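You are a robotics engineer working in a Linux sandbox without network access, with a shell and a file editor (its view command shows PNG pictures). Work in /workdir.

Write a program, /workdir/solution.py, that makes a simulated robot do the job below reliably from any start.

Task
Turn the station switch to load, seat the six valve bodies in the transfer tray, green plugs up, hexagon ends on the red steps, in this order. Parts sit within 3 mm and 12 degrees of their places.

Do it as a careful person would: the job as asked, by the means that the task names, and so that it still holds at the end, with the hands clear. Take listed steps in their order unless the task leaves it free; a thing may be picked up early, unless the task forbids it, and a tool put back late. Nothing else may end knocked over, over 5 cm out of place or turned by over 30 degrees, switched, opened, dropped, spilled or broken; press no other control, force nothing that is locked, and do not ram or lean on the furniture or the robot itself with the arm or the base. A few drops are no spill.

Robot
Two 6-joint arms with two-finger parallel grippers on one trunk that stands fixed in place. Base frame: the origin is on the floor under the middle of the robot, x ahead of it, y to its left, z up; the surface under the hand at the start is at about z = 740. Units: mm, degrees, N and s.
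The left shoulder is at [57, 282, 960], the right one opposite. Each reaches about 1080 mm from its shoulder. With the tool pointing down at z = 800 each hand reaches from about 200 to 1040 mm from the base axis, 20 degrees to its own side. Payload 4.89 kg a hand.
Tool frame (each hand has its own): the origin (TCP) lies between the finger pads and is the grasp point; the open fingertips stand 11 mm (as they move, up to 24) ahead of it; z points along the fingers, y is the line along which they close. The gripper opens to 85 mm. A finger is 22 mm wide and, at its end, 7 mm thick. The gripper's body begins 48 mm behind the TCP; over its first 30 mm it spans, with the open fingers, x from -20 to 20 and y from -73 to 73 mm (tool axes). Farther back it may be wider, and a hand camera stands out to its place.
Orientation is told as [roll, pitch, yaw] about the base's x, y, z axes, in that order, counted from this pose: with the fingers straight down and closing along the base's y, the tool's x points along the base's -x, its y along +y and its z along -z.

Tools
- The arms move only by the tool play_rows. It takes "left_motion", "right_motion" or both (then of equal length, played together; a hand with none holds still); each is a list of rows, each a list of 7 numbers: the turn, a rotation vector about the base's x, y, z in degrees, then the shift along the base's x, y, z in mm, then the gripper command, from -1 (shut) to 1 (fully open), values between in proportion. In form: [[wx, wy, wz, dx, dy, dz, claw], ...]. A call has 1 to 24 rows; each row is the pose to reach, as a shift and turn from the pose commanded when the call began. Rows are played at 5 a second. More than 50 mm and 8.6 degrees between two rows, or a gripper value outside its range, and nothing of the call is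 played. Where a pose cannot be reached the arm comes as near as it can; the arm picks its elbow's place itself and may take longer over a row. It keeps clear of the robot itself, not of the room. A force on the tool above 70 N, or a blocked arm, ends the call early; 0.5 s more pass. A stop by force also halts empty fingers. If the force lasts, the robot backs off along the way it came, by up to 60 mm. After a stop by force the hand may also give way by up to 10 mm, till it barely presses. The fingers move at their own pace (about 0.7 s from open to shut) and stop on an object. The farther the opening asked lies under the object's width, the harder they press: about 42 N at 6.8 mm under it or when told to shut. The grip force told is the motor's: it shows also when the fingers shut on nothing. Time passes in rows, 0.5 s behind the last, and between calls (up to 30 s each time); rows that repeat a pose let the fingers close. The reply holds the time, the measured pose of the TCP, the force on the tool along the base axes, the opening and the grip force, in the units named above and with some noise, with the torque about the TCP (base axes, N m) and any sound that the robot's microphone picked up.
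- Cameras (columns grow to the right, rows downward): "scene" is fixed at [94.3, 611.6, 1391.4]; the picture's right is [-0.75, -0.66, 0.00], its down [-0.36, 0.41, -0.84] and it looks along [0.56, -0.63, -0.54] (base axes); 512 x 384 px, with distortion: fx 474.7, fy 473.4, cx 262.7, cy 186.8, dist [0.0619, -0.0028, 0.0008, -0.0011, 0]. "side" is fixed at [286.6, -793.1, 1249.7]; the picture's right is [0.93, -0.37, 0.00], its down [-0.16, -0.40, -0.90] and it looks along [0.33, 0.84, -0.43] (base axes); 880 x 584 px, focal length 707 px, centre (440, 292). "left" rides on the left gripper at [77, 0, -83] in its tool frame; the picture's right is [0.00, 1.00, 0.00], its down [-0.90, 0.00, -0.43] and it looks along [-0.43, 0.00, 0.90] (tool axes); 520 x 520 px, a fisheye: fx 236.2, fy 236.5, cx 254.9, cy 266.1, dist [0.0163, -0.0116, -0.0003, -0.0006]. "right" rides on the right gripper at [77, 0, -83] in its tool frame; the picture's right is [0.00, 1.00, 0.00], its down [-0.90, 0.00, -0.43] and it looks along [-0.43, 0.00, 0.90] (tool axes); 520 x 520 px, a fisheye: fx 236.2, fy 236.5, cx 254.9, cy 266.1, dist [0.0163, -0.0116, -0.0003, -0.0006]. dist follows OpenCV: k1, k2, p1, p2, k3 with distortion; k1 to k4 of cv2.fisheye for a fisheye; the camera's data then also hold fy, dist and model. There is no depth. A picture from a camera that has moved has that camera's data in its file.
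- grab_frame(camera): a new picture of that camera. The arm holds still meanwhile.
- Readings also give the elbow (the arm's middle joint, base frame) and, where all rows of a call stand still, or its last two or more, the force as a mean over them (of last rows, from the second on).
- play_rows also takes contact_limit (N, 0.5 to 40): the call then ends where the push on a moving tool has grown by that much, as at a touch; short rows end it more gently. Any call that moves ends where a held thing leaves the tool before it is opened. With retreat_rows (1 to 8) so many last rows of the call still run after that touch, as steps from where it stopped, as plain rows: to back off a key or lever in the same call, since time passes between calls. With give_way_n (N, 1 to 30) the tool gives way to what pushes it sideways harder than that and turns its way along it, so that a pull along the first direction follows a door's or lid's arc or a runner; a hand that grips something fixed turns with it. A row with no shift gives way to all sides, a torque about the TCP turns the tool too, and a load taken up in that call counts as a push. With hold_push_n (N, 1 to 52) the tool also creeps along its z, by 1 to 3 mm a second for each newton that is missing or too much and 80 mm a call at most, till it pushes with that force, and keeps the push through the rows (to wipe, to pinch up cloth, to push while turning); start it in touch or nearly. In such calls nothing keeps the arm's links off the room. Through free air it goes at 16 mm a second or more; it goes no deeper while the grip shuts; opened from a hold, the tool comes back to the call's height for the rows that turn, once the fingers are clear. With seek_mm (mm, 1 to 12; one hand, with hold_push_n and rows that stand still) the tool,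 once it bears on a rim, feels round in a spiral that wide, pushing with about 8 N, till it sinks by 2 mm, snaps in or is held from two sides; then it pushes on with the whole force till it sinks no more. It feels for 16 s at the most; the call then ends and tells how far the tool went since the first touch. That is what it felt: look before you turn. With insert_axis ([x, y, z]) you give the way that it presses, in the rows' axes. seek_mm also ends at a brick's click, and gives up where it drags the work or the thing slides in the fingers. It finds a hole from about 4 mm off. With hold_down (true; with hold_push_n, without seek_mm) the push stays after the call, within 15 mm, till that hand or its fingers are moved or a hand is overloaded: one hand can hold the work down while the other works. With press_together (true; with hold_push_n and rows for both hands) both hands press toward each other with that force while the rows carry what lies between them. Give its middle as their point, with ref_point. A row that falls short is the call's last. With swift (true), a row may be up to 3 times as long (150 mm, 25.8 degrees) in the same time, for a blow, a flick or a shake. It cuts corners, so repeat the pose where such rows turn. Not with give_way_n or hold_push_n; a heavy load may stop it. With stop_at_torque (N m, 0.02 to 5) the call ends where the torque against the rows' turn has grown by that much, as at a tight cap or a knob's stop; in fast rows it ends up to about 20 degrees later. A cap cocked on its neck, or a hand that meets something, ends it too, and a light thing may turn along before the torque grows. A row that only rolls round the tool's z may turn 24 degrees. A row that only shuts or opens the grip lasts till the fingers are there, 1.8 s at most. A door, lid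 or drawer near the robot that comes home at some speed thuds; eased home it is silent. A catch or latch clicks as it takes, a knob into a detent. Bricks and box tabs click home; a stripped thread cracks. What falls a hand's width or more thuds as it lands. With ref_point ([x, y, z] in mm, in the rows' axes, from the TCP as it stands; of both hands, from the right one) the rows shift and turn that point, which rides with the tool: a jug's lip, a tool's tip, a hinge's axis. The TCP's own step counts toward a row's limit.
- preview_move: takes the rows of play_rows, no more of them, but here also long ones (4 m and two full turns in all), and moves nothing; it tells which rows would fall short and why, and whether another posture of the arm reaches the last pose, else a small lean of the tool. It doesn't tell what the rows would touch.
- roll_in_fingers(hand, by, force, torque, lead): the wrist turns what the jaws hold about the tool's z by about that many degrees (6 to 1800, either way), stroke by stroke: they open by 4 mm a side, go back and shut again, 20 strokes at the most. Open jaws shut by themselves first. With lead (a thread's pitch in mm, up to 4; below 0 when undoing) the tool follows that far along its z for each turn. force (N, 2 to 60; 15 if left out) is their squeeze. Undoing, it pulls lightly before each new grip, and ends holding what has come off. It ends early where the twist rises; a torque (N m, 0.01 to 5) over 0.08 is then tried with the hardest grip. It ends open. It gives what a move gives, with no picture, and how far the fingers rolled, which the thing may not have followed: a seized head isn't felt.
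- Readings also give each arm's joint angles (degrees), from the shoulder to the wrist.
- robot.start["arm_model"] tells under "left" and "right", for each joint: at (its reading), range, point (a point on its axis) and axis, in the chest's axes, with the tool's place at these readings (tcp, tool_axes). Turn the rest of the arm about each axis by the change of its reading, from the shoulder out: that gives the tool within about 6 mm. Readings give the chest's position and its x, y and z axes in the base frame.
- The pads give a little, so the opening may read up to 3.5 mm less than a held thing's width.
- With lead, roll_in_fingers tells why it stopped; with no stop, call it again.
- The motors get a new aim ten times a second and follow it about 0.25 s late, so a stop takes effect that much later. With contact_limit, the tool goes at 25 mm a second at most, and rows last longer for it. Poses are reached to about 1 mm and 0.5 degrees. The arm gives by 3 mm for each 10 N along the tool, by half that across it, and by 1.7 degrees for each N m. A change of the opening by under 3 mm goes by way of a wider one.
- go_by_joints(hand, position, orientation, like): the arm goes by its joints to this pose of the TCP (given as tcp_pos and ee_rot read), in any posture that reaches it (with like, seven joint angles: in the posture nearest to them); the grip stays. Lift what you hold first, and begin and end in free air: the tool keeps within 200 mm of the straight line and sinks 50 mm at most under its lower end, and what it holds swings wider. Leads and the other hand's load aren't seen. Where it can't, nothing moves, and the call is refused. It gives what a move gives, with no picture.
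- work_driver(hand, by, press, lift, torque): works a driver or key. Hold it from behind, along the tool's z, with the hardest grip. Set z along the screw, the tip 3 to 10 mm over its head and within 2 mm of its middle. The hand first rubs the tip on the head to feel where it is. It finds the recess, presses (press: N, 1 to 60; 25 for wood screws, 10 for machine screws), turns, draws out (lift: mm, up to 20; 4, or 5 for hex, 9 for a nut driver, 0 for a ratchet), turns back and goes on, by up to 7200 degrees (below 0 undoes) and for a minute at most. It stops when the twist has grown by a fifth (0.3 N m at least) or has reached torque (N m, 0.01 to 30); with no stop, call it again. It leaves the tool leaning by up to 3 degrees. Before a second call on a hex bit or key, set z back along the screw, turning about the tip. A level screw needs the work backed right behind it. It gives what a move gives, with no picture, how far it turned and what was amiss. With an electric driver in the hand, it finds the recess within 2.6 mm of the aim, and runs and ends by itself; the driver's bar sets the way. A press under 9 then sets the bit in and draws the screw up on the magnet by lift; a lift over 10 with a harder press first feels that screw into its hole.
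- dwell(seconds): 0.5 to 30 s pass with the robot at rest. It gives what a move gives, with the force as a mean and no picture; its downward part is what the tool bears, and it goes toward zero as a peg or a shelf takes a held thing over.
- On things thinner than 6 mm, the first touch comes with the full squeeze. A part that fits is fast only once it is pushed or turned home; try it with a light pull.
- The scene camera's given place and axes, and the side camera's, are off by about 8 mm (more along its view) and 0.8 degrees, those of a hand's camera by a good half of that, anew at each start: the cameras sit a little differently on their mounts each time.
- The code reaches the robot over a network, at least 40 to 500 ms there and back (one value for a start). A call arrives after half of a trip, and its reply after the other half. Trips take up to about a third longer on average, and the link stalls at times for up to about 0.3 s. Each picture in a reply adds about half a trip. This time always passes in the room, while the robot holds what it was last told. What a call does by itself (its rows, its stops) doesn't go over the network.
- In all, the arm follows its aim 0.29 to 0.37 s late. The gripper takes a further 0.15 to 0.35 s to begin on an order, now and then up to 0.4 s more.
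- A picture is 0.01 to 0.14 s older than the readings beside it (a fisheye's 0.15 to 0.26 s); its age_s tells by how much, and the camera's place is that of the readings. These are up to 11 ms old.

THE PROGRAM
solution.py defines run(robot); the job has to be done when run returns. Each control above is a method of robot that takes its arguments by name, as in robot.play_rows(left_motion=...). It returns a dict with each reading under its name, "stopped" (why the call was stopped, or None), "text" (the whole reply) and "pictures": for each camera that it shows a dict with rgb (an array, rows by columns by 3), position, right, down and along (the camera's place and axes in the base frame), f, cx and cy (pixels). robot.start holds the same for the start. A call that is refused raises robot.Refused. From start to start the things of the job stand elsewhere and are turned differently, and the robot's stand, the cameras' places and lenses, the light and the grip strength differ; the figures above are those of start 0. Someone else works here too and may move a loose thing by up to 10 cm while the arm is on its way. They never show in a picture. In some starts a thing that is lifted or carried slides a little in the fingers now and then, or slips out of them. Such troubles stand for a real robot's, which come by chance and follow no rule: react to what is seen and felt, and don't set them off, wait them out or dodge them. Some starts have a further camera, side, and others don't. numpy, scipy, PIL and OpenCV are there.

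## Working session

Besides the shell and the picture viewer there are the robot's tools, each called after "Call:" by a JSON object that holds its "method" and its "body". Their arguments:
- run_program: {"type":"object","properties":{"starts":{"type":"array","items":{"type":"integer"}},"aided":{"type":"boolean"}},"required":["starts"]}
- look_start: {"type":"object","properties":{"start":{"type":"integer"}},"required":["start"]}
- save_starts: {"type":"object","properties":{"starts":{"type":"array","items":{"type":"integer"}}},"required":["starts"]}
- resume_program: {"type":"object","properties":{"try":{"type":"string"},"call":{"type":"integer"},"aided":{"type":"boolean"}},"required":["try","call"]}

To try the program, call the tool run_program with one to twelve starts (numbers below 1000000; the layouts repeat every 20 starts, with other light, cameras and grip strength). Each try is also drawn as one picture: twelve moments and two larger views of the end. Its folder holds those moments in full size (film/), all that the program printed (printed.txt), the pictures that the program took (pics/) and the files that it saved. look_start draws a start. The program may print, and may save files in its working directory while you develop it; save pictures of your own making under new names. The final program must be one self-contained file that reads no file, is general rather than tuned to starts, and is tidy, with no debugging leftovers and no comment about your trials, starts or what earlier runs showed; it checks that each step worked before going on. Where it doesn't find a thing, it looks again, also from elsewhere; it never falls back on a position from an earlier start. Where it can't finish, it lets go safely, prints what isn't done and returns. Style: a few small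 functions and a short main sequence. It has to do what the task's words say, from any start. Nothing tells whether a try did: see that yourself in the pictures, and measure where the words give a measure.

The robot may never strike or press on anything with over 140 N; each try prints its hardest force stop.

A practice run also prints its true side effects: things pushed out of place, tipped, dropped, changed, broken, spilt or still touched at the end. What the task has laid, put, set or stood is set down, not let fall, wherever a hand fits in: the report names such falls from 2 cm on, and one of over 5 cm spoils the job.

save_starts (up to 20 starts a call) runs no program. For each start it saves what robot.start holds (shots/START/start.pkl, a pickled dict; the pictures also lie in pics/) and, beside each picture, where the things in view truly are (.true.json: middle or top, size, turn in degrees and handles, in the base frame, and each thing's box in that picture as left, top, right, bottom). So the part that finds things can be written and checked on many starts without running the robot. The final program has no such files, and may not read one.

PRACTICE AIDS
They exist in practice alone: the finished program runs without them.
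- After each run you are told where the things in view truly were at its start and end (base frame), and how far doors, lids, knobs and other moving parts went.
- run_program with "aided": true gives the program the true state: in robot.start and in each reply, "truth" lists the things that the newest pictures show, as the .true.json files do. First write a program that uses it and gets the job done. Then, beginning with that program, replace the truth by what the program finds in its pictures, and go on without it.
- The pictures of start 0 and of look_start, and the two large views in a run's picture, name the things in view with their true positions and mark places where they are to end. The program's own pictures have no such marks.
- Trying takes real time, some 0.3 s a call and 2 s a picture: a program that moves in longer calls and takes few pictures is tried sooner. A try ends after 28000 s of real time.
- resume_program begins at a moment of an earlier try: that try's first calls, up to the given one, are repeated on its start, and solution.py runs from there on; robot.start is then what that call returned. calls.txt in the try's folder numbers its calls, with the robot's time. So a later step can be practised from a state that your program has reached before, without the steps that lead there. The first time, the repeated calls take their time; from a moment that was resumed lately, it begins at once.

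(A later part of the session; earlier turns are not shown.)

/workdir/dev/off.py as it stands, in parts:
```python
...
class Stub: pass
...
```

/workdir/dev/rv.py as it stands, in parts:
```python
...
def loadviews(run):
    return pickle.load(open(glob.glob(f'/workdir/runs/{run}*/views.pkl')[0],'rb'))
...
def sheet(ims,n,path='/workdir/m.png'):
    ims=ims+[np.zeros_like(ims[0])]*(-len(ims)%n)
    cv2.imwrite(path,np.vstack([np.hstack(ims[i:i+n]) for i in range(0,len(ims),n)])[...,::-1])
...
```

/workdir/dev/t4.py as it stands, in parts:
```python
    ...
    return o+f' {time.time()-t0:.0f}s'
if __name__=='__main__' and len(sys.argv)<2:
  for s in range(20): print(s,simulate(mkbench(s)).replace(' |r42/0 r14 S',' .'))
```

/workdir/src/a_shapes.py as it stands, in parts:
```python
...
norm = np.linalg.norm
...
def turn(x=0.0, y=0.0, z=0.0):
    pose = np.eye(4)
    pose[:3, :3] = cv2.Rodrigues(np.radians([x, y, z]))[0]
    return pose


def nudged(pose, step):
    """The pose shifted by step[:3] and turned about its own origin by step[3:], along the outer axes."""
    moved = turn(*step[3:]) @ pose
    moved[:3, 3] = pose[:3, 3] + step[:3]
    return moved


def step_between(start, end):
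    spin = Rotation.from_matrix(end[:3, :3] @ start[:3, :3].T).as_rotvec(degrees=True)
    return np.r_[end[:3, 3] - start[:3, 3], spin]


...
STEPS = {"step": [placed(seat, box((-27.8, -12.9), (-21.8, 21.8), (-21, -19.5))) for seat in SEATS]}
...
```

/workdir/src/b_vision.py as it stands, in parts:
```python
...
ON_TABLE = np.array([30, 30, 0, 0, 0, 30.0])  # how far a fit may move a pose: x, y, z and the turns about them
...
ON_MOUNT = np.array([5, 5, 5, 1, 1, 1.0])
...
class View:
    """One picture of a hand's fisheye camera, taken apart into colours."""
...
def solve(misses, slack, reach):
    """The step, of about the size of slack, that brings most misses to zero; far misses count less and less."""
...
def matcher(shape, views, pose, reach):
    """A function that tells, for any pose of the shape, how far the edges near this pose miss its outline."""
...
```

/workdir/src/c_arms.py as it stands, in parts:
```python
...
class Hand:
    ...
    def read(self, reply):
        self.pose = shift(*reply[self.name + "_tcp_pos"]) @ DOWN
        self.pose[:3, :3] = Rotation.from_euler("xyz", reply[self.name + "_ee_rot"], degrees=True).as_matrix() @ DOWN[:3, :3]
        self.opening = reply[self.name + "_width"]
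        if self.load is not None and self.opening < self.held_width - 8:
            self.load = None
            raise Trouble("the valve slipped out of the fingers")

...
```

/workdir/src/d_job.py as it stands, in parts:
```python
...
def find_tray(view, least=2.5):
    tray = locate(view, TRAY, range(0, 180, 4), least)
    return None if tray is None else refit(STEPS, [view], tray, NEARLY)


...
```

```bash
cd /workdir && cat src/d_job.py
```

```text
# ---------------------------------------------------------------- finding things

def find_tray(view, least=2.5):
    tray = locate(view, TRAY, range(0, 180, 4), least)
    return None if tray is None else refit(STEPS, [view], tray, NEARLY)


def find_box(view, shape):
    return locate(view, shape, range(-30, 31, 3), 1.3)


def find_board(view):
    return locate(view, BOARD, range(-30, 31, 3), 5.5)


def find_station(bench, hand):
    """Find the tray, the switch box and the instruction board; returns the pictures."""
    views = []
    for view in bench.overviews(hand):
        views.append(view)
        sightings = [find_tray(view, 3.5), find_box(view, BOX_AT_RUN), find_board(view)]
        if sightings[1] is None:
            sightings[1] = find_box(view, BOX_AT_LOAD)
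        known = [old if new is None else new for old, new in zip((bench.tray, bench.box, bench.board), sightings)]
        bench.tray, bench.box, bench.board = known
        if all(pose is not None for pose in known):
            return views
    raise Trouble("the tray, the switch box or the instruction board was not found")


def tray_view(bench, hand, bearing=0, aside=0):
    """A close picture of the tray, which is searched for if it is gone from its place."""
    for _ in range(3):
        view = bench.look_at(hand, bench.tray, bearing, aside)
        tray = find_tray(view)
        if tray is None:
            tray = next((tray for tray in map(find_tray, bench.overviews(hand)) if tray is not None), bench.tray)
        elif apart(tray, bench.tray) < 30:
            bench.tray = min(tray, tray @ turn(z=180), key=lambda pose: norm(step_between(bench.tray, pose)))
            return view
        bench.tray = tray
    raise Trouble("the tray was not found")


def calibrate(bench, hand):
    """Find how the camera really sits on the hand: so that the tray stands in one place in four pictures."""
    given = hand.mount
    for _ in range(3):
        matchers = []
        for bearing, aside in ((100, 0), (0, 70), (0, -70), (-100, 0)):
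            view = tray_view(bench, hand, bearing, aside)
            matchers.append(matcher(STEPS, [view], bench.tray, 2))

        def misses(step):
            hand.mount = given @ nudged(np.eye(4), step[6:])
            return [match(nudged(bench.tray, step[:6])) for match in matchers]

        step = solve(lambda step: np.concatenate(misses(step)), np.r_[ON_TABLE, ON_MOUNT], 15)
        if all(np.median(abs(miss)) < 0.5 for miss in misses(step)):
            bench.tray = nudged(bench.tray, step[:6])
            return
        hand.mount = given
    raise Trouble("the pictures of the tray do not agree")


def seen_again(view, valve):
    """The valve's pose as far as this picture tells more about it, or None if it no longer lies so."""
    if not view.commands(valve):
        return valve
    if view.range_to(valve) > 240:
        return valve if view.shows("brass", placed(valve, 0.5 * BARREL)).mean() > 0.5 else None
    score, pose = fit_valve([view], valve)
    return pose if score > CLEARLY or (score > PASSABLY and alike(pose, valve, 4, 6)) else None


def take_stock(bench, view):
    """Bring the lists of valves up to date with a picture."""
    if (board := find_board(view)) is not None and apart(board, bench.board) > 25:
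        bench.board = board
    bench.loose = [pose for valve in bench.loose if (pose := seen_again(view, valve)) is not None]
    bench.unclear = [place for place in bench.unclear if not view.commands(place)]
    blanked = view.covered(bench.board, BOARD_PRINT, 2) | view.covered(bench.box, [LOAD_LAMP], 6)
    for valve in bench.seated + bench.loose:
        blanked |= view.covered(valve, VALVE["brass"], 2)
    if view.hand.load is not None:
        blanked |= view.covered(view.tool @ view.hand.load, VALVE["brass"], 25)
    for score, pose in find_valves(view, blanked):
        if all(apart(pose, other) > 25 for other in bench.valves):
            (bench.loose if score > CLEARLY and not bench.over_tray(pose) else bench.unclear).append(pose)


def inspect(bench, hand, place):
    """Look at an unclear valve from both sides and from above, to see how it lies."""
    try:
        views = [bench.look_at(hand, place, bearing, aside) for bearing, aside in ((0, 80), (70, 0), (0, -80))]
    finally:
        bench.unclear = [other for other in bench.unclear if other is not place]
    score, pose = any_valve_near(views, place, bench.seated + bench.loose)
    if score > PASSABLY and all(norm(pose[:3, 3] - other[:3, 3]) > 30 for other in bench.seated + bench.loose):
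        bench.enter(pose)


def check_tray(bench, hand):
    """See which valves sit properly in the tray."""
    views = [tray_view(bench, hand, 0, aside) for aside in (-70, 70)]
    bench.tray = refit(TRAY, views, bench.tray, ON_TABLE)
    bench.seated, bench.loose = [], [valve for valve in bench.loose if not bench.over_tray(valve)]
    for seat in (bench.tray @ seat for seat in SEATS):
        if all(view.shows("brass", placed(seat, 0.5 * BARREL)).mean() > 0.6 for view in views):
            score, pose = fit_valve(views, seat, ANYHOW)
            if score > 0.62 and alike(pose, seat, 6, 15):
                bench.enter(pose)
    for view in views:
        take_stock(bench, view)


def survey(bench, hand):
    """Check the tray, then look over the table until it is known how each valve lies."""
    check_tray(bench, hand)
    overviews = itertools.chain(*map(bench.overviews, bench.hands))
    while len(bench.seated) < len(SEATS):
        if bench.unclear:
            inspect(bench, bench.left if bench.unclear[0][1, 3] > 200 else bench.right, bench.unclear[0])
        elif len(bench.valves) < len(SEATS) and (view := next(overviews, None)):
            take_stock(bench, view)
        else:
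            break


# ---------------------------------------------------------------- planning

Move = namedtuple("Move", "cost hand valve grasp target")

ABOVE = shift(z=85)


def grasps_at(frame, width, effort, leans):
    """Grasps that shut along the frame's y, both ways round; a lean is a pitch, and how far the tips go past the frame."""
    for (pitch, depth), flip in itertools.product(leans, (0, 180)):
        pose = frame @ turn(y=pitch) @ turn(z=flip) @ DOWN @ shift(z=depth - fingertip(width))
        yield Grasp(effort + (90 - abs(90 - abs(pitch))) / 12 - depth / 8, width, pose)


def both_ways(*leans):
    return sorted({(sign * pitch, depth) for pitch, depth in leans for sign in (1, -1)})


def all_grasps():
    """By the barrel, by the end faces, by the stem, and at any roll by the hexagon or the round end."""
    yield from grasps_at(shift(x=9), 42, 0, both_ways((0, 7.5), (14, 5), (28, 2.8), (20, 9), (33, 9), (45, 9), (90, 9)))
    yield from grasps_at(turn(z=90), 54, 4, both_ways(*[(pitch, 7) for pitch in (0, 18, 35, 50, 62, 90, 112)]))
    for spin in range(0, 180, 45):
        yield from grasps_at(shift(6.1, 0, 33) @ turn(z=spin), 17, 6, both_ways((0, 9.5), (35, 5)))
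    for roll in range(0, 180, 30):
        hexagon, mouth, width = shift(x=-17) @ turn(x=roll), shift(x=26) @ turn(x=roll), 38 if roll % 60 else 43
        yield from grasps_at(hexagon, width, 10, [(0, 7), (-25, 4), (-45, 4), (-90, 6), (-135, 4), (-155, 4), (180, 7)])
        yield from grasps_at(mouth, 42, 12, [(0, 7), (25, 6), (45, 5), (90, 9), (135, 5), (155, 6), (180, 7)])


GRASPS = list(all_grasps())


def working_room(hand, valve, grasp, obstacles):
    """The gap around a hand that comes down to a valve at this pose and opens or shuts."""
    tool = valve @ grasp.pose
    if tool[2, 2] > -0.4 or abs(tool[2, 1]) > 0.4 or hand.room(ABOVE @ tool, [], []) < 0:
        return -np.inf
    return hand.room(tool, fingers(grasp.width) + fingers(grasp.width + SPREAD), obstacles)


def resting_places(spots, valve):
    """Poses on these spots of the table, facing all ways, that lie or stand like this valve and are rolled like it."""
    rise, *roll = valve[2, :3]
    attitude = turn(y=-90 * round(0.7 * rise)) @ turn(x=np.degrees(np.arctan2(*roll)))
    attitude[2, 3] = -placed(attitude, np.vstack(VALVE["brass"]))[:, 2].min()
    facings = [turn(z=yaw) @ attitude for yaw in range(0, 360, 30)]
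    return [spot @ facing for spot in spots for facing in facings]


def easiest_move(bench, valve, stops, margin):
    """The first move of this valve on a way to a seat with so many stops on the table, or None.

    The last stop stands it upright; the one before only gets it out into the open.
    """
    obstacles, seats, spots = bench.obstacles(valve), bench.open_seats(valve), bench.free_spots(valve)
    dead_ends = set()

    def search(start, stops, margin):
        places = resting_places(spots[:2], start) if stops == 2 else resting_places(spots, UPRIGHT) if stops else seats
        picks = []
        for hand, grasp in itertools.product(bench.hands, GRASPS):
            if (room := working_room(hand, start, grasp, obstacles)) > margin:
                missed = sum(alike(start @ grasp.pose, miss, 12, 12) for miss in bench.misses)
                picks.append((grasp.effort + max(10 - room, 0) / 2 + (hand is bench.left) + 3 * missed, hand, grasp))
        for (cost, hand, grasp), place in itertools.product(sorted(picks, key=lambda pick: pick[0]), places):
            if place.tobytes() not in dead_ends and working_room(hand, place, grasp, obstacles) > 3:
                if not stops or search(place, stops - 1, 3):
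                    return Move(cost, hand, start, grasp, place)
                dead_ends.add(place.tobytes())
        return None

    return search(valve, stops, margin)


def plan(bench):
    """The best next move, or None. Fallen valves come first; grasps with no room to spare come last."""
    fallen = [valve for valve in bench.loose if bench.over_tray(valve) or valve[2, 2] < 0.9]
    for margin, valves, stops in itertools.product((3, -7), (fallen, bench.loose), range(3)):
        if moves := [move for valve in valves if (move := easiest_move(bench, valve, stops, margin))]:
            return min(moves, key=lambda move: move.cost)
    return None


# ---------------------------------------------------------------- the job

def turn_switch(bench, hand):
    """Turn the knob until the LOAD lamp is lit and the RUN lamp is dark."""
    for _ in range(4):
        hand.grip(85)
        bench.travel(hand, bench.box @ FACE @ shift(x=-50, z=-130))
        view = hand.look()
        at_run, at_load = find_box(view, BOX_AT_RUN), find_box(view, BOX_AT_LOAD)
        if at_load is not None and at_run is None:
            return
        if at_run is not None:
            bench.box = at_run
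        knob = bench.box @ FACE @ shift(z=-35)
        hand.grip(55)
        hand.follow(hand.glide(hand.pose, knob @ turn(z=RUN_ANGLE) @ shift(z=-40)))
        hand.settle(knob @ turn(z=RUN_ANGLE) @ shift(z=-40))
        if not hand.feel(knob):
            hand.grip(4)
            if hand.opening > 6:
                turns = [step_between(hand.pose, hand.pose @ turn(z=angle)) for angle in np.linspace(5, LOAD_ANGLE - RUN_ANGLE, 16)]
                hand.play(turns)
            hand.grip(55)
        hand.slide(knob @ shift(z=-90))
    raise Trouble("the switch could not be turned to LOAD")


def pick_up(bench, hand, expected, grasp):
    """Look again from just above, come down by feel, grip, check the width, and lift."""
    room = working_room(hand, expected, grasp, bench.obstacles(expected))
    bench.misses.append(expected @ grasp.pose)
    hand.grip(grasp.width + SPREAD)
    bench.travel(hand, ABOVE @ expected @ grasp.pose)
    take_stock(bench, hand.look())
    valve = next((valve for valve in bench.loose if alike(valve, expected, 15, 20)), None)
    if valve is None or working_room(hand, valve, grasp, bench.obstacles(valve)) < min(room, 3) - 2:
        raise Trouble("things do not lie as they did")
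    tool = valve @ grasp.pose
    hand.settle(shift(z=70) @ tool)
    if hand.feel(shift(z=8) @ tool) or hand.feel(tool, 3):
        raise Trouble("something is in the way of the fingers")
    hand.grip(0)
    bench.loose = [other for other in bench.loose if other is not valve]
    if abs(hand.opening - grasp.width) > 3:
        hand.grip(grasp.width + SPREAD)
        raise Trouble("the fingers did not close on the valve as they should")
    along_pads = step_between(inv(grasp.pose), inv(hand.pose) @ valve) * [1, 0, 1, 0, 1, 0]
    hand.load, hand.held_width = nudged(inv(grasp.pose), along_pads), grasp.width
    hand.slide(ABOVE @ tool)


def check_grip(hand, view):
    """See whether the valve has slid in the fingers, and where to."""
    def seen(x, z, pitch):
        return fit_valve([view], hand.pose @ shift(x, 0, z) @ turn(y=pitch) @ hand.load, IN_GRIP, hand.pose)

    valve = seen(0, 0, 0)
    if valve.score < 0.66:
        slid = best_of(itertools.starmap(seen, itertools.product((0, -9, 9, -18, 18), (0, 7), (0, -25, 25))))
        valve = slid if slid.score > valve.score + 0.05 else valve
    if not alike(valve.pose, hand.pose @ hand.load, 3.5, 5):
        hand.load = inv(hand.pose) @ valve.pose


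def find_seat(bench, view, seat):
    """Where this seat is in a new picture."""
    tray = find_tray(view, 1.5)
    if tray is not None:
        bench.tray = tray
        for place in (tray @ place for place in SEATS):
            if alike(place, seat, 15, 10):
                return place
    raise Trouble("the tray has moved")


def lower_into(hand, seat):
    """Lower the valve into its pocket; where it catches on the rim, try a little to either end."""
    for along in (0, -1.3, 1.3, -2.6, 2.6, 0):
        hand.settle(shift(z=17) @ seat @ shift(x=along) @ inv(hand.load))
        hand.press()
        _, aside, height = (inv(seat) @ hand.pose @ hand.load)[:3, 3]
        if abs(aside) < 1.3 and abs(height) < 4.5:
            return
    raise Trouble("the valve does not go into its pocket")


def set_down(bench, hand, target):
    """Carry the valve to a seat or a place on the table, lower it until it rests there, and let go."""
    in_tray = bench.over_tray(target)
    over = ABOVE @ target @ inv(hand.load)
    before = shift(*(-45 * unit(over[:3, 0] * [1, 1, 0]))) @ over
    bench.travel(hand, before if hand.travel_room(before, bench.obstacles()) > 10 else over)
    view = hand.look()
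    check_grip(hand, view)
    if in_tray:
        target = find_seat(bench, view, target)
    else:
        take_stock(bench, view)
    if working_room(hand, target, hand.grasp, bench.obstacles()) < 0:
        raise Trouble("the valve cannot be put where it was meant to go")
    hand.settle(ABOVE @ target @ inv(hand.load))
    if hand.feel(shift(z=22) @ target @ inv(hand.load)):
        raise Trouble("something is in the way of the valve")
    check_grip(hand, hand.look())
    if in_tray:
        lower_into(hand, target)
    else:
        hand.settle(shift(z=17) @ target @ inv(hand.load))
        hand.press()
    bench.enter(target)
    hand.release()
    hand.slide(ABOVE @ hand.pose)


def back_off(hand):
    """Rise clear of everything that stands on the table."""
    if (missing := 20 - hand.travel_room(hand.pose, [])) > 0:
        hand.slide(shift(z=min(missing, 90)) @ hand.pose)


def deliver(bench, hand, target):
    """Set the held valve down; where that fails, try any open seat, and after that a free place on the table."""
    for attempt in range(5):
        try:
            return set_down(bench, hand, target)
        except Trouble as trouble:
            if hand.load is None:
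                raise
            print("Trying again:", trouble)
            back_off(hand)
        obstacles, spots = bench.obstacles(), bench.free_spots()
        targets = (bench.open_seats() if attempt < 2 else []) + resting_places(spots, UPRIGHT) + resting_places(spots, hand.pose @ hand.load)
        target = next((place for place in targets if working_room(hand, place, hand.grasp, obstacles) > 1), target)
    raise Trouble("the valve could not be set down")


def load_tray(bench):
    """Move one valve after another until a look at the tray shows all of them seated."""
    hand, fruitless = bench.right, 0
    for _ in range(50):
        try:
            survey(bench, hand)
            if len(bench.seated) == len(SEATS):
                return
            if move := plan(bench):
                hand = move.hand
                pick_up(bench, hand, move.valve, move.grasp)
                deliver(bench, hand, move.target)
            else:
                bench.loose, fruitless = [], fruitless + 1
        except Trouble as trouble:
            if hand.load is not None:
                raise
            print("Looking again:", trouble)
            for arm in bench.hands:
                back_off(arm)
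        if fruitless == 3:
            raise Trouble("the other valves were not found or cannot be gripped")
    raise Trouble("too many attempts failed")


def leave(bench):
    """Put down whatever is held, and move both hands out of the way."""
    for hand in bench.hands:
        with contextlib.suppress(Trouble, hand.robot.Refused):
            if hand.load is not None:
                hand.feel(shift(z=TABLE - hand.pose[2, 3]) @ hand.pose)
                hand.release()
            back_off(hand)
            bench.park(hand)


def run(robot):
    bench = Bench(robot)
    try:
        views = find_station(bench, bench.left)
        calibrate(bench, bench.left)
        bench.board = fit(BOARD, views, bench.board)
        turn_switch(bench, bench.left)
        calibrate(bench, bench.right)
        load_tray(bench)
        print("Done: the switch is at LOAD and all six valves are seated.")
    except (Trouble, robot.Refused) as trouble:
        print(f"Not done: {trouble}; {len(bench.seated)} of {len(SEATS)} valves are seated.")
    leave(bench)
```

```bash
cd /workdir && cat dev/log.py dev/drop.py dev/rv.py dev/t8.py; ls runs/014_start8 runs/014_start11; cat runs/014_start8/log.txt | cut -c1-200 | tail -40
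```

```text
# ================= development logging
import pickle, time, traceback
np.set_printoptions(precision=1, suppress=True, linewidth=200)
LOG = dict(n=0, calls=0, t=0, truth=None, views=[], bench=None)
def _yaw(T): return np.degrees(np.arctan2(T[1, 0], T[0, 0]))
def _fmt(T): return f"({T[0,3]:.1f},{T[1,3]:.1f},{T[2,3]:.1f} y{_yaw(T):.1f} t{np.degrees(np.arccos(np.clip(abs(T[2,2]),0,1))) if T[2,2]<-.45 and 0 else np.degrees(np.arccos(np.clip(T[2,2],-1,1))):.1f})"
def _tv(T):
    if not LOG['truth']: return ''
    c = placed(T, np.array([0, 0, 8.5])); V = [t for t in LOG['truth'] if 'valve' in t['name']]
    if not V: return ''
    t = min(V, key=lambda t: norm(c - t['centre']))
    return f" err{c - t['centre']} dy{(_yaw(T) - t['yaw'] + 180) % 360 - 180:.1f} tt{t['tilt']}"
_f = []
def say(*a):
    if not _f: _f.append(open('log.txt', 'w'))
    print(f"[{LOG['t']:.0f}s c{LOG['calls']} p{LOG['n']}]", *a, flush=True, file=_f[0])
class Spy:
    def __init__(s, r): s.r = r; s.start = r.start; s.Refused = r.Refused
    def __getattr__(s, k):
        def f(**kw):
            r = getattr(s.r, k)(**kw); LOG['calls'] += 1; LOG['t'] = r.get('time', LOG['t'])
            if k == 'play_rows': LOG['text'] = r['text']
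            if k == 'grab_frame': LOG['truth'] = r.get('truth')
            heard = [l for l in r['text'].split('\n') if 'heard' in l]
            if r.get('stopped') or heard:
                h = 'left' if 'left_motion' in kw else 'right'
                say('   ', k, 'feel' if 'contact_limit' in kw else '', (r.get('stopped') or '')[:110], heard or '', r[h + '_tcp_pos'], 'F', r[h + '_ft_force'], 'w', r[h + '_width'], r[h + '_grip_force'])
            return r
        return f
_look = Hand.look
def look(self):
    v = _look(self); b = LOG['bench']
    LOG['views'].append(dict(hand=self.name, pose=self.pose, mount=self.mount, opening=self.opening, load=self.load, call=LOG['calls'], truth=LOG['truth'],
        lens={k: x for k, x in v.lens.items() if k != 'rgb'}, png=cv2.imencode('.png', v.lens['rgb'])[1], tray=b.tray, box=b.box, board=b.board,
        loose=list(b.loose), seated=list(b.seated), unclear=list(b.unclear)))
    LOG['n'] += 1
    return v
Hand.look = look
_binit = Bench.__init__
def binit(self, r): _binit(self, r); LOG['bench'] = self
Bench.__init__ = binit
def wrapf(name, after):
    f = globals().get(name)
    if f is None: return
    def g(*a, **k):
        t0 = time.process_time(); old = [getattr(x, 'load', None) for x in a]
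        try: r = f(*a, **k)
        except Trouble as e:
            say(name, 'TROUBLE', e); raise
        s = after(r, a, old)
        if s is not None: say(name, s, f'cpu {time.process_time() - t0:.1f}')
        return r
    globals()[name] = g
def _tray():
    b = LOG['bench']; t = [t for t in LOG['truth'] or [] if 'tray' in t['name']]
    return _fmt(b.tray) + (f" true {t[0]['centre'][:2]} {t[0]['yaw']}" if t else '')
_lst = lambda L: ' '.join(f'{_fmt(v)}{_tv(v)}' for v in L)
wrapf('find_station', lambda r, a, o: f"tray {_tray()} box {_fmt(a[0].box)} board {_fmt(a[0].board)}")
wrapf('calibrate', lambda r, a, o: f"{a[1].name} mount {a[1].mount[:3,3]} tray {_tray()}")
wrapf('turn_switch', lambda r, a, o: f"box {_fmt(a[0].box)}")
wrapf('take_stock', lambda r, a, o: f'seated {len(a[0].seated)} unclear {[p[:2,3].round().tolist() for p in a[0].unclear]} loose ' + _lst(a[0].loose))
wrapf('check_tray', lambda r, a, o: f"tray {_tray()} seated " + ' '.join(f"{min((step_between(np.eye(4), inv(a[0].tray @ s) @ v) for s in SEATS), key=norm)}" for v in a[0].seated + list(filter(a[0].over_tray, a[0].loose))) + f" n{len(a[0].seated)}")
wrapf('plan', lambda r, a, o: 'NONE' if r is None else f"{r.hand.name} valve {_fmt(r.valve)} grasp w{r.grasp.width} x{(r.grasp.pose @ [0,0,15,1])[0]:.0f} cost{r.cost:.0f} tilt{np.degrees(np.arccos(np.clip(-(r.valve @ r.grasp.pose)[2,2],-1,1))):.0f} -> {_fmt(r.target)}")
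wrapf('pick_up', lambda r, a, o: f"width {a[1].opening}")
wrapf('check_grip', lambda r, a, o: f"fit {step_between(o[0], inv(a[0].pose) @ (q := fit_valve([a[1]], a[0].pose @ o[0], IN_GRIP, a[0].pose)).pose)} {q.score:.2f} w{a[0].opening} change {step_between(o[0], a[0].load)} like {likeness(a[1], a[0].pose @ a[0].load):.2f}{_tv(a[0].pose @ a[0].load)}")
_follow = Hand.follow
def follow(self, poses):
    try: _follow(self, poses)
    except Trouble as e:
        if 'held' in str(e): say('HELDUP', self.name, self.pose[:3, 3], 'miss', step_between(poses[-1], self.pose), len(poses), 'roll', round(roll_of(self.posture(self.pose), self.pose)), 'stretch', round(self.posture(self.pose).stretch), LOG['text'][:700].replace('\n', ' | '))
        raise
Hand.follow = follow
_press = Hand.press
def press(self):
    _press(self); b = LOG['bench']; v = self.pose @ self.load; seat = min((b.tray @ s for s in SEATS), key=lambda s: apart(s, v))
    say('    press', step_between(np.eye(4), inv(seat) @ v) if b.over_tray(v) else _fmt(v), 'w', self.opening)
Hand.press = press
wrapf('survey', lambda r, a, o: None)
wrapf('set_down', lambda r, a, o: f"tray {_tray()}")
def _any(r, a, o):
    LOG['views'][-1]['search'] = (a[1], a[2], tuple(r))
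    return f"at {a[1][:2,3]} score {r.score:.2f} {_lst([r.pose])} each {[round(float(likeness(v, r.pose)), 2) for v in a[0]]}"
wrapf('any_valve_near', _any)
_run = run
def run(robot):
    try: _run(Spy(robot))
    except Exception: traceback.print_exc(); raise
    finally:
        say('end cpu', round(time.process_time())); pickle.dump(LOG['views'], open('views.pkl', 'wb'))

# ---- practice only: open the fingers on the way, to exercise the recovery
import random
DROPS = dict(left=5, rng=random.Random())
_set_down = set_down
def set_down(bench, hand, target):
    r = DROPS['rng']
    if DROPS['left'] and r.random() < .45:
        DROPS['left'] -= 1
        goal = ABOVE @ target @ inv(hand.load)
        part = r.choice([1, 1, .9, .8, .5, 0])
        if part:
            goal[:3, 3] = hand.pose[:3, 3] + part * (goal[:3, 3] - hand.pose[:3, 3]) + [r.gauss(0, 20), r.gauss(0, 20), 0]
            goal[2, 3] = max(goal[2, 3], (ABOVE @ target @ inv(hand.load))[2, 3])
            bench.travel(hand, goal)
        hand.release(); say('DROP at', hand.pose[:3, 3])
        raise Trouble('dropped on purpose')
    return _set_down(bench, hand, target)
exec(open('/workdir/dev/off.py').read())
def loadviews(run):
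    return pickle.load(open(glob.glob(f'/workdir/runs/{run}*/views.pkl')[0],'rb'))
def toview(d):
    h=Stub(); h.pose=d['pose']; h.mount=d['mount']; h.opening=d['opening']; h.load=d['load']; h.name=d['hand']
    P=dict(d['lens']); P['rgb']=cv2.imdecode(d['png'],1)
    return View(h,P)
def crop(view,im,pose,k,r):
    ray=unit(placed(inv(view.camera),pose[:3,3])); a=np.arccos(ray[2]); f=unit(ray[:2])*a*view.lens['f']+[view.lens['cx'],view.lens['cy']]
    u,v=(f*k).astype(int); im=cv2.copyMakeBorder(im,r,r,r,r,0); return im[v:v+2*r,u:u+2*r]
def sheet(ims,n,path='/workdir/m.png'):
    ims=ims+[np.zeros_like(ims[0])]*(-len(ims)%n)
    cv2.imwrite(path,np.vstack([np.hstack(ims[i:i+n]) for i in range(0,len(ims),n)])[...,::-1])
def maskedges(view,im,k):
    for c,col in (('brass',(0,255,255)),('green',(255,255,0))):
        r=view.edges[c]; a=np.arccos(r[:,2:]); p=unit(r[:,:2])*a*view.bend(a)*[view.lens['f'],view.lens['fy']]+[view.lens['cx'],view.lens['cy']]
        p=np.round((p+.5)*k-.5).astype(int).clip(0,im.shape[0]-1); im[p[:,1],p[:,0]]=col
    return im
exec(open('dev/rv.py').read())
import sys
ims=[]
for a in sys.argv[1:]:
    run,ns=a.split(':'); D=loadviews(run)
    for n in map(int,ns.split(',')):
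        n%=len(D); d=D[n]; v=toview(d); nx=D[min(n+1,len(D)-1)]
        P=list(nx['loose'])+[e['search'][2][1] for e in D[n:n+3] if 'search' in e]
        ims.append(draw(v,[(p,VALVE['brass'],(255,0,255)) for p in P])[:400])
sheet(ims,3)
runs/014_start11:
calls.txt
film
film.png
log.txt
pics
printed.txt
solution.py
views.pkl

runs/014_start8:
calls.txt
film
film.png
log.txt
pics
printed.txt
solution.py
views.pkl
[7s c5 p1] find_station tray (730.3,38.9,740.0 y168.1 t0.0) true [731.0, 43.0] -12.0 box (743.4,275.5,740.0 y-0.4 t0.0) board (889.4,-47.2,740.0 y-2.3 t0.0) cpu 1.4
[34s c17 p5] calibrate left mount [ 78.5   2.2 -87.9] tray (731.4,42.6,740.0 y168.4 t0.0) true [731.0, 43.0] -12.0 cpu 5.1
[59s c26 p6]     play_rows   ['heard: click, click'] [723.3, 286.4, 825.9] F [-2.9, 9.3, -0.5] w 8.7 15.5
[85s c38 p7]     play_rows   ['heard: click, click'] [723.3, 286.3, 825.8] F [-4.4, 9.8, 1.0] w 8.6 15.7
[111s c50 p8]     play_rows   ['heard: click, click'] [722.5, 286.9, 826.0] F [-5.5, 7.1, 0.5] w 8.4 15.7
[137s c62 p9]     play_rows   ['heard: click, click'] [723.4, 286.7, 825.7] F [-0.6, 4.9, 1.5] w 8.7 15.4
[141s c64 p9] turn_switch TROUBLE the switch could not be turned to LOAD
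[144s c65 p9] end cpu 9
```

```bash
cd /workdir && cat runs/014_start11/log.txt | cut -c1-200 | tail -40; tail -30 runs/014_start7/log.txt | cut -c1-200
```

```text
[7s c5 p1] find_station tray (675.3,103.6,740.0 y3.5 t0.0) true [670.0, 104.0] 4.0 box (649.6,333.4,740.0 y0.1 t0.0) board (835.8,34.4,740.0 y0.1 t0.0) cpu 1.3
[84s c43 p13] calibrate TROUBLE the pictures of the tray do not agree
[92s c44 p13] end cpu 18
[841s c424 p96] check_grip fit [ 1.4  0.  -0.3 -0.   0.1 -0. ] 0.68 w42.0 change [0. 0. 0. 0. 0. 0.] like 0.61 err[0.2 0.3 0.1] dy-0.6 tt0 cpu 0.2
[847s c426 p96]     press [ 0.1  1.2 -0.3  0.1  0.  -0. ] w 42.0
[850s c428 p96] set_down tray (547.7,-3.0,740.0 y170.4 t0.0) true [548.0, -3.0] -10.0 cpu 1.7
[858s c435 p98] take_stock seated 4 unclear [[445.0, 53.0]] loose (917.5,-439.0,761.0 y150.7 t0.0) err[-0.5  0.   0.5] dy-0.3 tt0 cpu 0.5
[858s c435 p98] take_stock seated 4 unclear [[459.0, 40.0]] loose (917.5,-439.0,761.0 y150.7 t0.0) err[-0.5  0.   0.5] dy-0.3 tt0 cpu 0.6
[858s c435 p98] check_tray tray (547.6,-2.8,740.0 y170.2 t0.0) true [548.0, -3.0] -10.0 seated [ 0.   0.1 -0.4 -0.6 -0.1 -0.2] [-0.4 -0.5 -0.6 -0.1  0.   1.2] [ 0.  -0.9 -0.4 -0.6  0.4  1.3] [-0.4  0.
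[873s c444 p101] any_valve_near at [459.4  39.5] score 0.84 (462.7,39.8,781.5 y-177.4 t139.6) err[ 0.1 -0.5  0.1] dy0.6 tt139 each [0.77, 0.87, 0.89] cpu 8.0
[873s c444 p101] plan right valve (917.5,-439.0,761.0 y150.7 t0.0) grasp w42 x9 cost-1 tilt0 -> (616.0,-51.8,771.0 y80.2 t0.0) cpu 3.7
[892s c448 p102] take_stock seated 4 unclear [] loose (918.2,-439.5,761.0 y150.9 t0.0) err[ 0.2 -0.5  0.5] dy-0.1 tt0 (462.7,39.8,781.5 y-177.4 t139.6) err[ 0.1 -0.5  0.1] dy0.6 tt139 cpu 0.3
[902s c453 p102] pick_up width 42.0 cpu 0.6
[907s c456 p103] check_grip fit [ 0.3  0.   0.4  0.  -0.3 -0. ] 0.82 w42.0 change [0. 0. 0. 0. 0. 0.] like 0.73 err[ 0.1 -0.  -0.5] dy0.3 tt0 cpu 0.1
[914s c460 p104] check_grip fit [ 1.   0.   0.1 -0.   0.2 -0. ] 0.67 w42.0 change [0. 0. 0. 0. 0. 0.] like 0.58 err[-0.1  0.3 -0.3] dy0.3 tt0 cpu 0.1
[919s c462 p104]     press [-0.2 -0.2 -0.1 -0.2 -0.   0. ] w 42.0
[922s c464 p104] set_down tray (547.6,-2.7,740.0 y170.3 t0.0) true [548.0, -3.0] -10.0 cpu 1.3
[931s c471 p106] take_stock seated 5 unclear [[445.0, 53.0]] loose  cpu 0.5
[931s c471 p106] take_stock seated 5 unclear [[460.0, 40.0]] loose  cpu 0.5
[931s c471 p106] check_tray tray (547.5,-2.7,740.0 y170.3 t0.0) true [548.0, -3.0] -10.0 seated [ 0.2  0.2 -0.4 -0.7 -0.3 -0.2] [-0.1 -0.3 -0.5 -0.1 -0.4  0.9] [ 0.  -0.9 -0.3 -0.5  0.3  1. ] [-0.4  0
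[946s c480 p109] any_valve_near at [459.6  39.6] score 0.84 (462.7,39.5,781.6 y-177.5 t139.2) err[ 0.1 -0.6  0.1] dy0.5 tt139 each [0.76, 0.87, 0.88] cpu 8.3
[946s c480 p109] plan NONE cpu 13.8
[974s c486 p111] take_stock seated 5 unclear [[445.0, 53.0]] loose  cpu 0.7
[974s c486 p111] take_stock seated 5 unclear [[451.0, 41.0]] loose  cpu 0.6
[974s c486 p111] check_tray tray (547.3,-2.6,740.0 y170.2 t0.0) true [548.0, -3.0] -10.0 seated [ 0.2  0.2 -0.6 -0.8 -0.2 -0. ] [-0.2 -0.3 -0.6 -0.1 -0.2  1.1] [ 0.  -0.9 -0.3 -0.6  0.4  1. ] [-0.4  0
[990s c495 p114] any_valve_near at [451.3  40.7] score 0.86 (462.6,39.6,781.5 y-177.4 t139.6) err[ 0.1 -0.7 -0. ] dy0.6 tt139 each [0.79, 0.89, 0.88] cpu 8.1
[990s c495 p114] plan NONE cpu 14.3
[1019s c501 p116] take_stock seated 5 unclear [[447.0, 53.0]] loose  cpu 0.5
[1019s c501 p116] take_stock seated 5 unclear [[459.0, 40.0]] loose  cpu 0.5
[1019s c501 p116] check_tray tray (547.4,-2.6,740.0 y170.2 t0.0) true [548.0, -3.0] -10.0 seated [ 0.3  0.3 -0.5 -0.6 -0.2 -0.2] [-0.1 -0.2 -0.5 -0.  -0.1  0.9] [ 0.  -1.  -0.2 -0.4  0.4  1.1] [-0.4  
[1034s c510 p119] any_valve_near at [459.1  40. ] score 0.85 (462.6,39.5,781.6 y-177.6 t139.5) err[ 0.1 -0.7  0.1] dy0.4 tt139 each [0.78, 0.87, 0.91] cpu 7.5
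[1034s c510 p119] plan NONE cpu 10.7
[1057s c511 p119] end cpu 274
```

```bash
cd /workdir && cat dev/off.py; cat > dev/t13.py <<'E'
exec(open('dev/rv.py').read())
D=loadviews('014_start8'); D2=loadviews('014_start11'); D3=loadviews('014_start7')
ims=[cv2.imdecode(d['png'],1) for d in (D[0],D[5],D[6],D2[1],D2[2],D3[-2])]
sheet(ims,3)
E
python3 dev/t13.py
```

```text
import pickle,json,glob,time,sys,numpy as np,cv2
ns={}
import os
exec(compile(''.join(open(f).read() for f in sorted(glob.glob('/workdir/src/*.py'))),'sol','exec'),globals())
np.set_printoptions(precision=2,suppress=True,linewidth=170)
NOM=np.eye(4); NOM[:3,:3]=Rotation.from_matrix(np.array([[0,1,0],[-.9028,0,-.4301],[-.4301,0,.9028]]).T).as_matrix(); NOM[:3,3]=77,0,-83
class Stub: pass
def camT(P):
    T=np.eye(4); T[:3,:3]=Rotation.from_matrix(np.array([P['right'],P['down'],P['along']]).T).as_matrix(); T[:3,3]=P['position']; return T
def mkview(P,corr=np.zeros(6),opening=85):
    h=Stub(); h.pose=camT(P)@inv(NOM); h.mount=NOM@shift(*corr[:3])@turn(*corr[3:]); h.opening=opening
    return View(h,P)
def yaw(T): return np.degrees(np.arctan2(T[1,0],T[0,0]))
def wrap(a,p=360): return (a+p/2)%p-p/2
def things(s):
    th={}
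    for f in glob.glob(f'/workdir/shots/{s}/pics/*.true.json'):
        for t in json.load(open(f))['things']: th[(t['name'],tuple(t['centre']))]=t
    return list(th.values())
def draw(view,items,k=1):
    im=view.lens['rgb'].copy(); im[view.hidden]=im[view.hidden]//2+np.array([0,0,70],np.uint8)
    im=cv2.resize(im,None,fx=k,fy=k,interpolation=cv2.INTER_CUBIC)
    rays=view.rays_at((np.dstack(np.indices(im.shape[:2])[::-1])+.5)/k-.5).reshape(-1,3)
    for pose,parts,col in items:
        sel=np.nonzero(view.around(rays,pose[:3,3],max(norm(np.vstack(parts),axis=1))+5))[0]
        for p in parts:
            g=view.gap(rays[sel],pose,[p]); im.reshape(-1,3)[sel[abs(g)<.45/k]]=col
    return im
```

View /workdir/m.png

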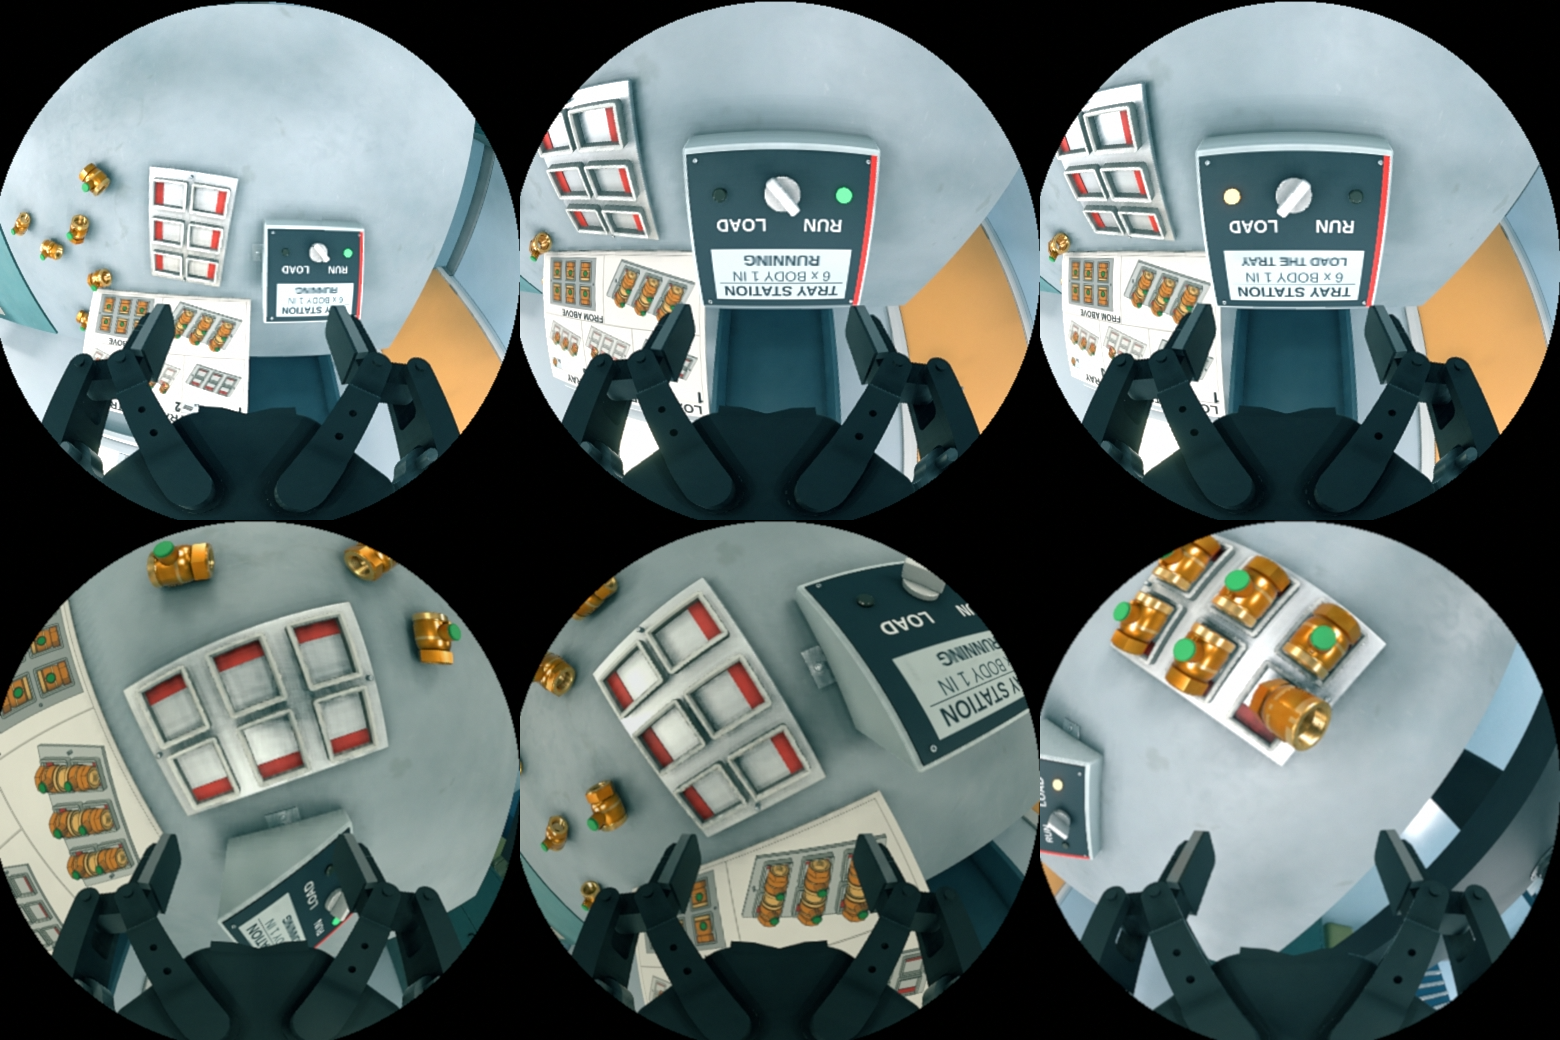

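```bash
cd /workdir && cat > dev/t14.py <<'E'
exec(open('dev/rv.py').read())
import sys
def cal(D,first):
    h=Stub(); h.mount=given=D[first]['mount']; h.name='x'; h.load=None
    ms=[];V=[]
    for n in range(first,first+4):
        d=D[n]; h.pose=d['pose']; h.opening=d['opening']; P=dict(d['lens']); P['rgb']=cv2.imdecode(d['png'],1)
        v=View(h,P); tray=find_tray(v); V.append(v)
        tray=min(tray, tray @ turn(z=180), key=lambda pose: norm(step_between(D[first]['tray'], pose)))
        ms.append(matcher(STEPS,[v],tray,2))
    def misses(step):
        h.mount = given @ nudged(np.eye(4), step[6:])
        return [match(nudged(tray, step[:6])) for match in ms]
    step = solve(lambda step: np.concatenate(misses(step)), np.r_[ON_TABLE, ON_MOUNT], 15)
    M=misses(step); t=nudged(tray,step[:6])
    tt=[x for x in D[first+3]['truth'] or [] if 'tray' in x['name']]
    return step[6:],[(round(float(np.median(abs(m))),2),round(float(np.median(m)),2),len(m)) for m in M],t[:2,3]-(tt[0]['centre'][:2] if tt else 0),V,t
if __name__=='__main__':
  for r in sorted(glob.glob('runs/01[0-9]_*')):
    D=loadviews(r[5:])
    for hand in ('left','right'):
        idx=[n for n,d in enumerate(D) if d['hand']==hand and d['tray'] is not None]
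        if len(idx)<4: continue
        try: print(r[5:],hand,*cal(D,idx[0])[:3])
        except Exception as e: print(r,hand,'ERR',repr(e))
E
python3 dev/t14.py
```

```text
010_start10 right [ 3.23 -1.6  -1.08 -0.1   0.01 -0.23] [(0.17, -0.14, 784), (0.16, -0.13, 774), (0.14, -0.11, 832), (0.24, -0.24, 882)] [0.29 0.29]
011_start1 left [-3.21  0.89 -2.41 -0.28  0.16  0.32] [(0.36, -0.35, 794), (0.34, -0.34, 778), (0.32, -0.32, 844), (0.28, -0.27, 868)] [ 0.08 -0.34]
011_start1 right [ 0.41  6.86 11.88  0.21 -0.05  0.5 ] [(0.25, -0.25, 910), (0.32, -0.32, 901), (0.27, -0.27, 780), (0.22, -0.22, 832)] [ 0.2  -0.36]
011_start13 left [-3.21  0.89 -2.41 -0.28  0.16  0.32] [(0.36, -0.35, 794), (0.34, -0.34, 778), (0.32, -0.32, 844), (0.28, -0.27, 868)] [ 0.08 -0.34]
011_start13 right [ 0.41  6.86 11.88  0.21 -0.05  0.5 ] [(0.25, -0.25, 910), (0.32, -0.32, 901), (0.27, -0.27, 780), (0.22, -0.22, 832)] [ 0.2  -0.36]
011_start2 left [-2.61 -0.86  6.86  0.64  0.46  0.16] [(0.24, -0.24, 548), (0.15, -0.11, 920), (0.18, 0.01, 800), (0.19, -0.12, 854)] [-0.11 -0.16]
011_start2 right [-1.27 -1.87  6.32  0.32  0.5   0.17] [(0.18, -0.1, 683), (0.19, -0.04, 834), (0.21, -0.1, 744), (0.22, -0.06, 712)] [-0.27 -0.33]
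011_start3 left [  1.15   3.5  -10.02   0.27   0.49  -0.14] [(0.28, -0.28, 350), (0.3, -0.3, 695), (0.39, -0.39, 778), (0.35, -0.35, 751)] [0.33 0.16]
011_start3 right [ 1.41  0.77  7.39  0.    0.02 -0.05] [(0.33, -0.32, 912), (0.28, -0.28, 874), (0.28, -0.27, 800), (0.31, -0.29, 850)] [0.31 0.27]
012_start2 left [-1.44 -1.06  6.76  0.54  0.16  0.24] [(0.24, -0.24, 548), (0.18, -0.12, 918), (0.24, -0.22, 793), (0.18, -0.06, 842)] [-0.2  -0.11]
012_start2 right [-0.98 -2.11  6.37  0.28  0.46  0.12] [(0.21, -0.1, 792), (0.22, -0.07, 696), (0.15, -0.03, 698), (0.16, -0.04, 762)] [-0.14 -0.05]
012_start4 left [ 4.77  2.53  1.22  0.59  0.22 -0.12] [(0.43, -0.43, 750), (0.44, -0.44, 658), (0.46, -0.46, 676), (0.42, -0.42, 750)] [ 0.36 -0.18]
012_start4 right [ 5.71  2.62 11.74  0.2  -0.31  0.35] [(0.25, -0.25, 697), (0.25, -0.25, 736), (0.25, -0.25, 751), (0.21, -0.21, 829)] [ 0.32 -0.26]
012_start5 left [-0.43 -0.01 -2.06  0.16  0.15  0.25] [(0.33, -0.33, 440), (0.32, -0.32, 854), (0.34, -0.34, 752), (0.24, -0.24, 786)] [-0.09 -0.08]
012_start5 right [-0.1   3.16  9.1  -0.01  0.31 -0.18] [(0.27, -0.25, 745), (0.29, -0.28, 696), (0.2, -0.16, 674), (0.23, -0.22, 772)] [-0.13  0.02]
012_start6 left [-0.66  1.84 -9.19  0.08 -0.22 -0.36] [(0.31, -0.31, 607), (0.42, -0.42, 736), (0.31, -0.3, 714), (0.25, -0.23, 822)] [-0.19 -0.13]
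012_start6 right [-2.18  2.33  7.07  0.31 -0.    0.56] [(0.19, -0.15, 914), (0.22, -0.21, 856), (0.23, -0.2, 868), (0.22, -0.18, 920)] [-0.17  0.  ]
013_start10 right [ 2.92 -1.82 -1.16 -0.07  0.08 -0.25] [(0.23, -0.16, 790), (0.19, -0.18, 802), (0.16, -0.14, 778), (0.26, -0.24, 878)] [0.11 0.2 ]
014_start11 left [-0.73 -4.31 -3.58  0.11  0.12 -0.04] [(0.47, -0.47, 792), (0.55, -0.55, 796), (0.47, -0.47, 800), (0.44, -0.44, 868)] [-0.4 -0.2]
014_start2 left [-1.23 -0.96  6.7   0.57  0.05  0.24] [(0.23, -0.23, 546), (0.17, -0.12, 916), (0.22, -0.19, 795), (0.16, -0.07, 852)] [-0.   -0.35]
014_start2 right [-0.72 -2.38  6.26  0.19  0.43  0.11] [(0.22, -0.12, 790), (0.21, -0.08, 702), (0.18, -0.07, 704), (0.16, -0.06, 754)] [-0.19 -0.07]
014_start6 left [-0.59  1.53 -9.1  -0.01 -0.26 -0.34] [(0.31, -0.3, 606), (0.41, -0.41, 730), (0.27, -0.26, 702), (0.26, -0.24, 812)] [-0.2  -0.06]
014_start6 right [-2.62  2.86  7.1   0.41  0.1   0.52] [(0.21, -0.17, 912), (0.24, -0.22, 852), (0.24, -0.2, 874), (0.26, -0.21, 920)] [-0.06 -0.05]
014_start7 left [-0.31  1.43  2.24  0.15 -0.59 -0.3 ] [(0.24, -0.23, 828), (0.26, -0.25, 844), (0.16, -0.15, 834), (0.18, -0.15, 910)] [-0.12  0.12]
014_start7 right [ 1.81 -0.75  4.6   0.41 -0.22  0.37] [(0.19, -0.19, 880), (0.24, -0.24, 852), (0.23, -0.21, 862), (0.21, -0.2, 918)] [-0.23  0.2 ]
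014_start8 left [ 2.7   0.22 -5.82 -0.07  0.29 -0.22] [(0.22, -0.21, 720), (0.26, -0.26, 768), (0.23, -0.2, 728), (0.22, -0.19, 860)] [ 0.43 -0.41]
014_start9 left [-2.74 -3.42  6.83  0.12  0.49  0.47] [(0.35, -0.34, 750), (0.4, -0.4, 812), (0.34, -0.32, 776), (0.26, -0.24, 888)] [-0.11 -0.27]
014_start9 right [ 3.06 -0.39 -2.22  0.09  0.26 -0.05] [(0.28, -0.28, 874), (0.43, -0.43, 814), (0.38, -0.38, 830), (0.33, -0.32, 866)] [-0.1  -0.51]
```

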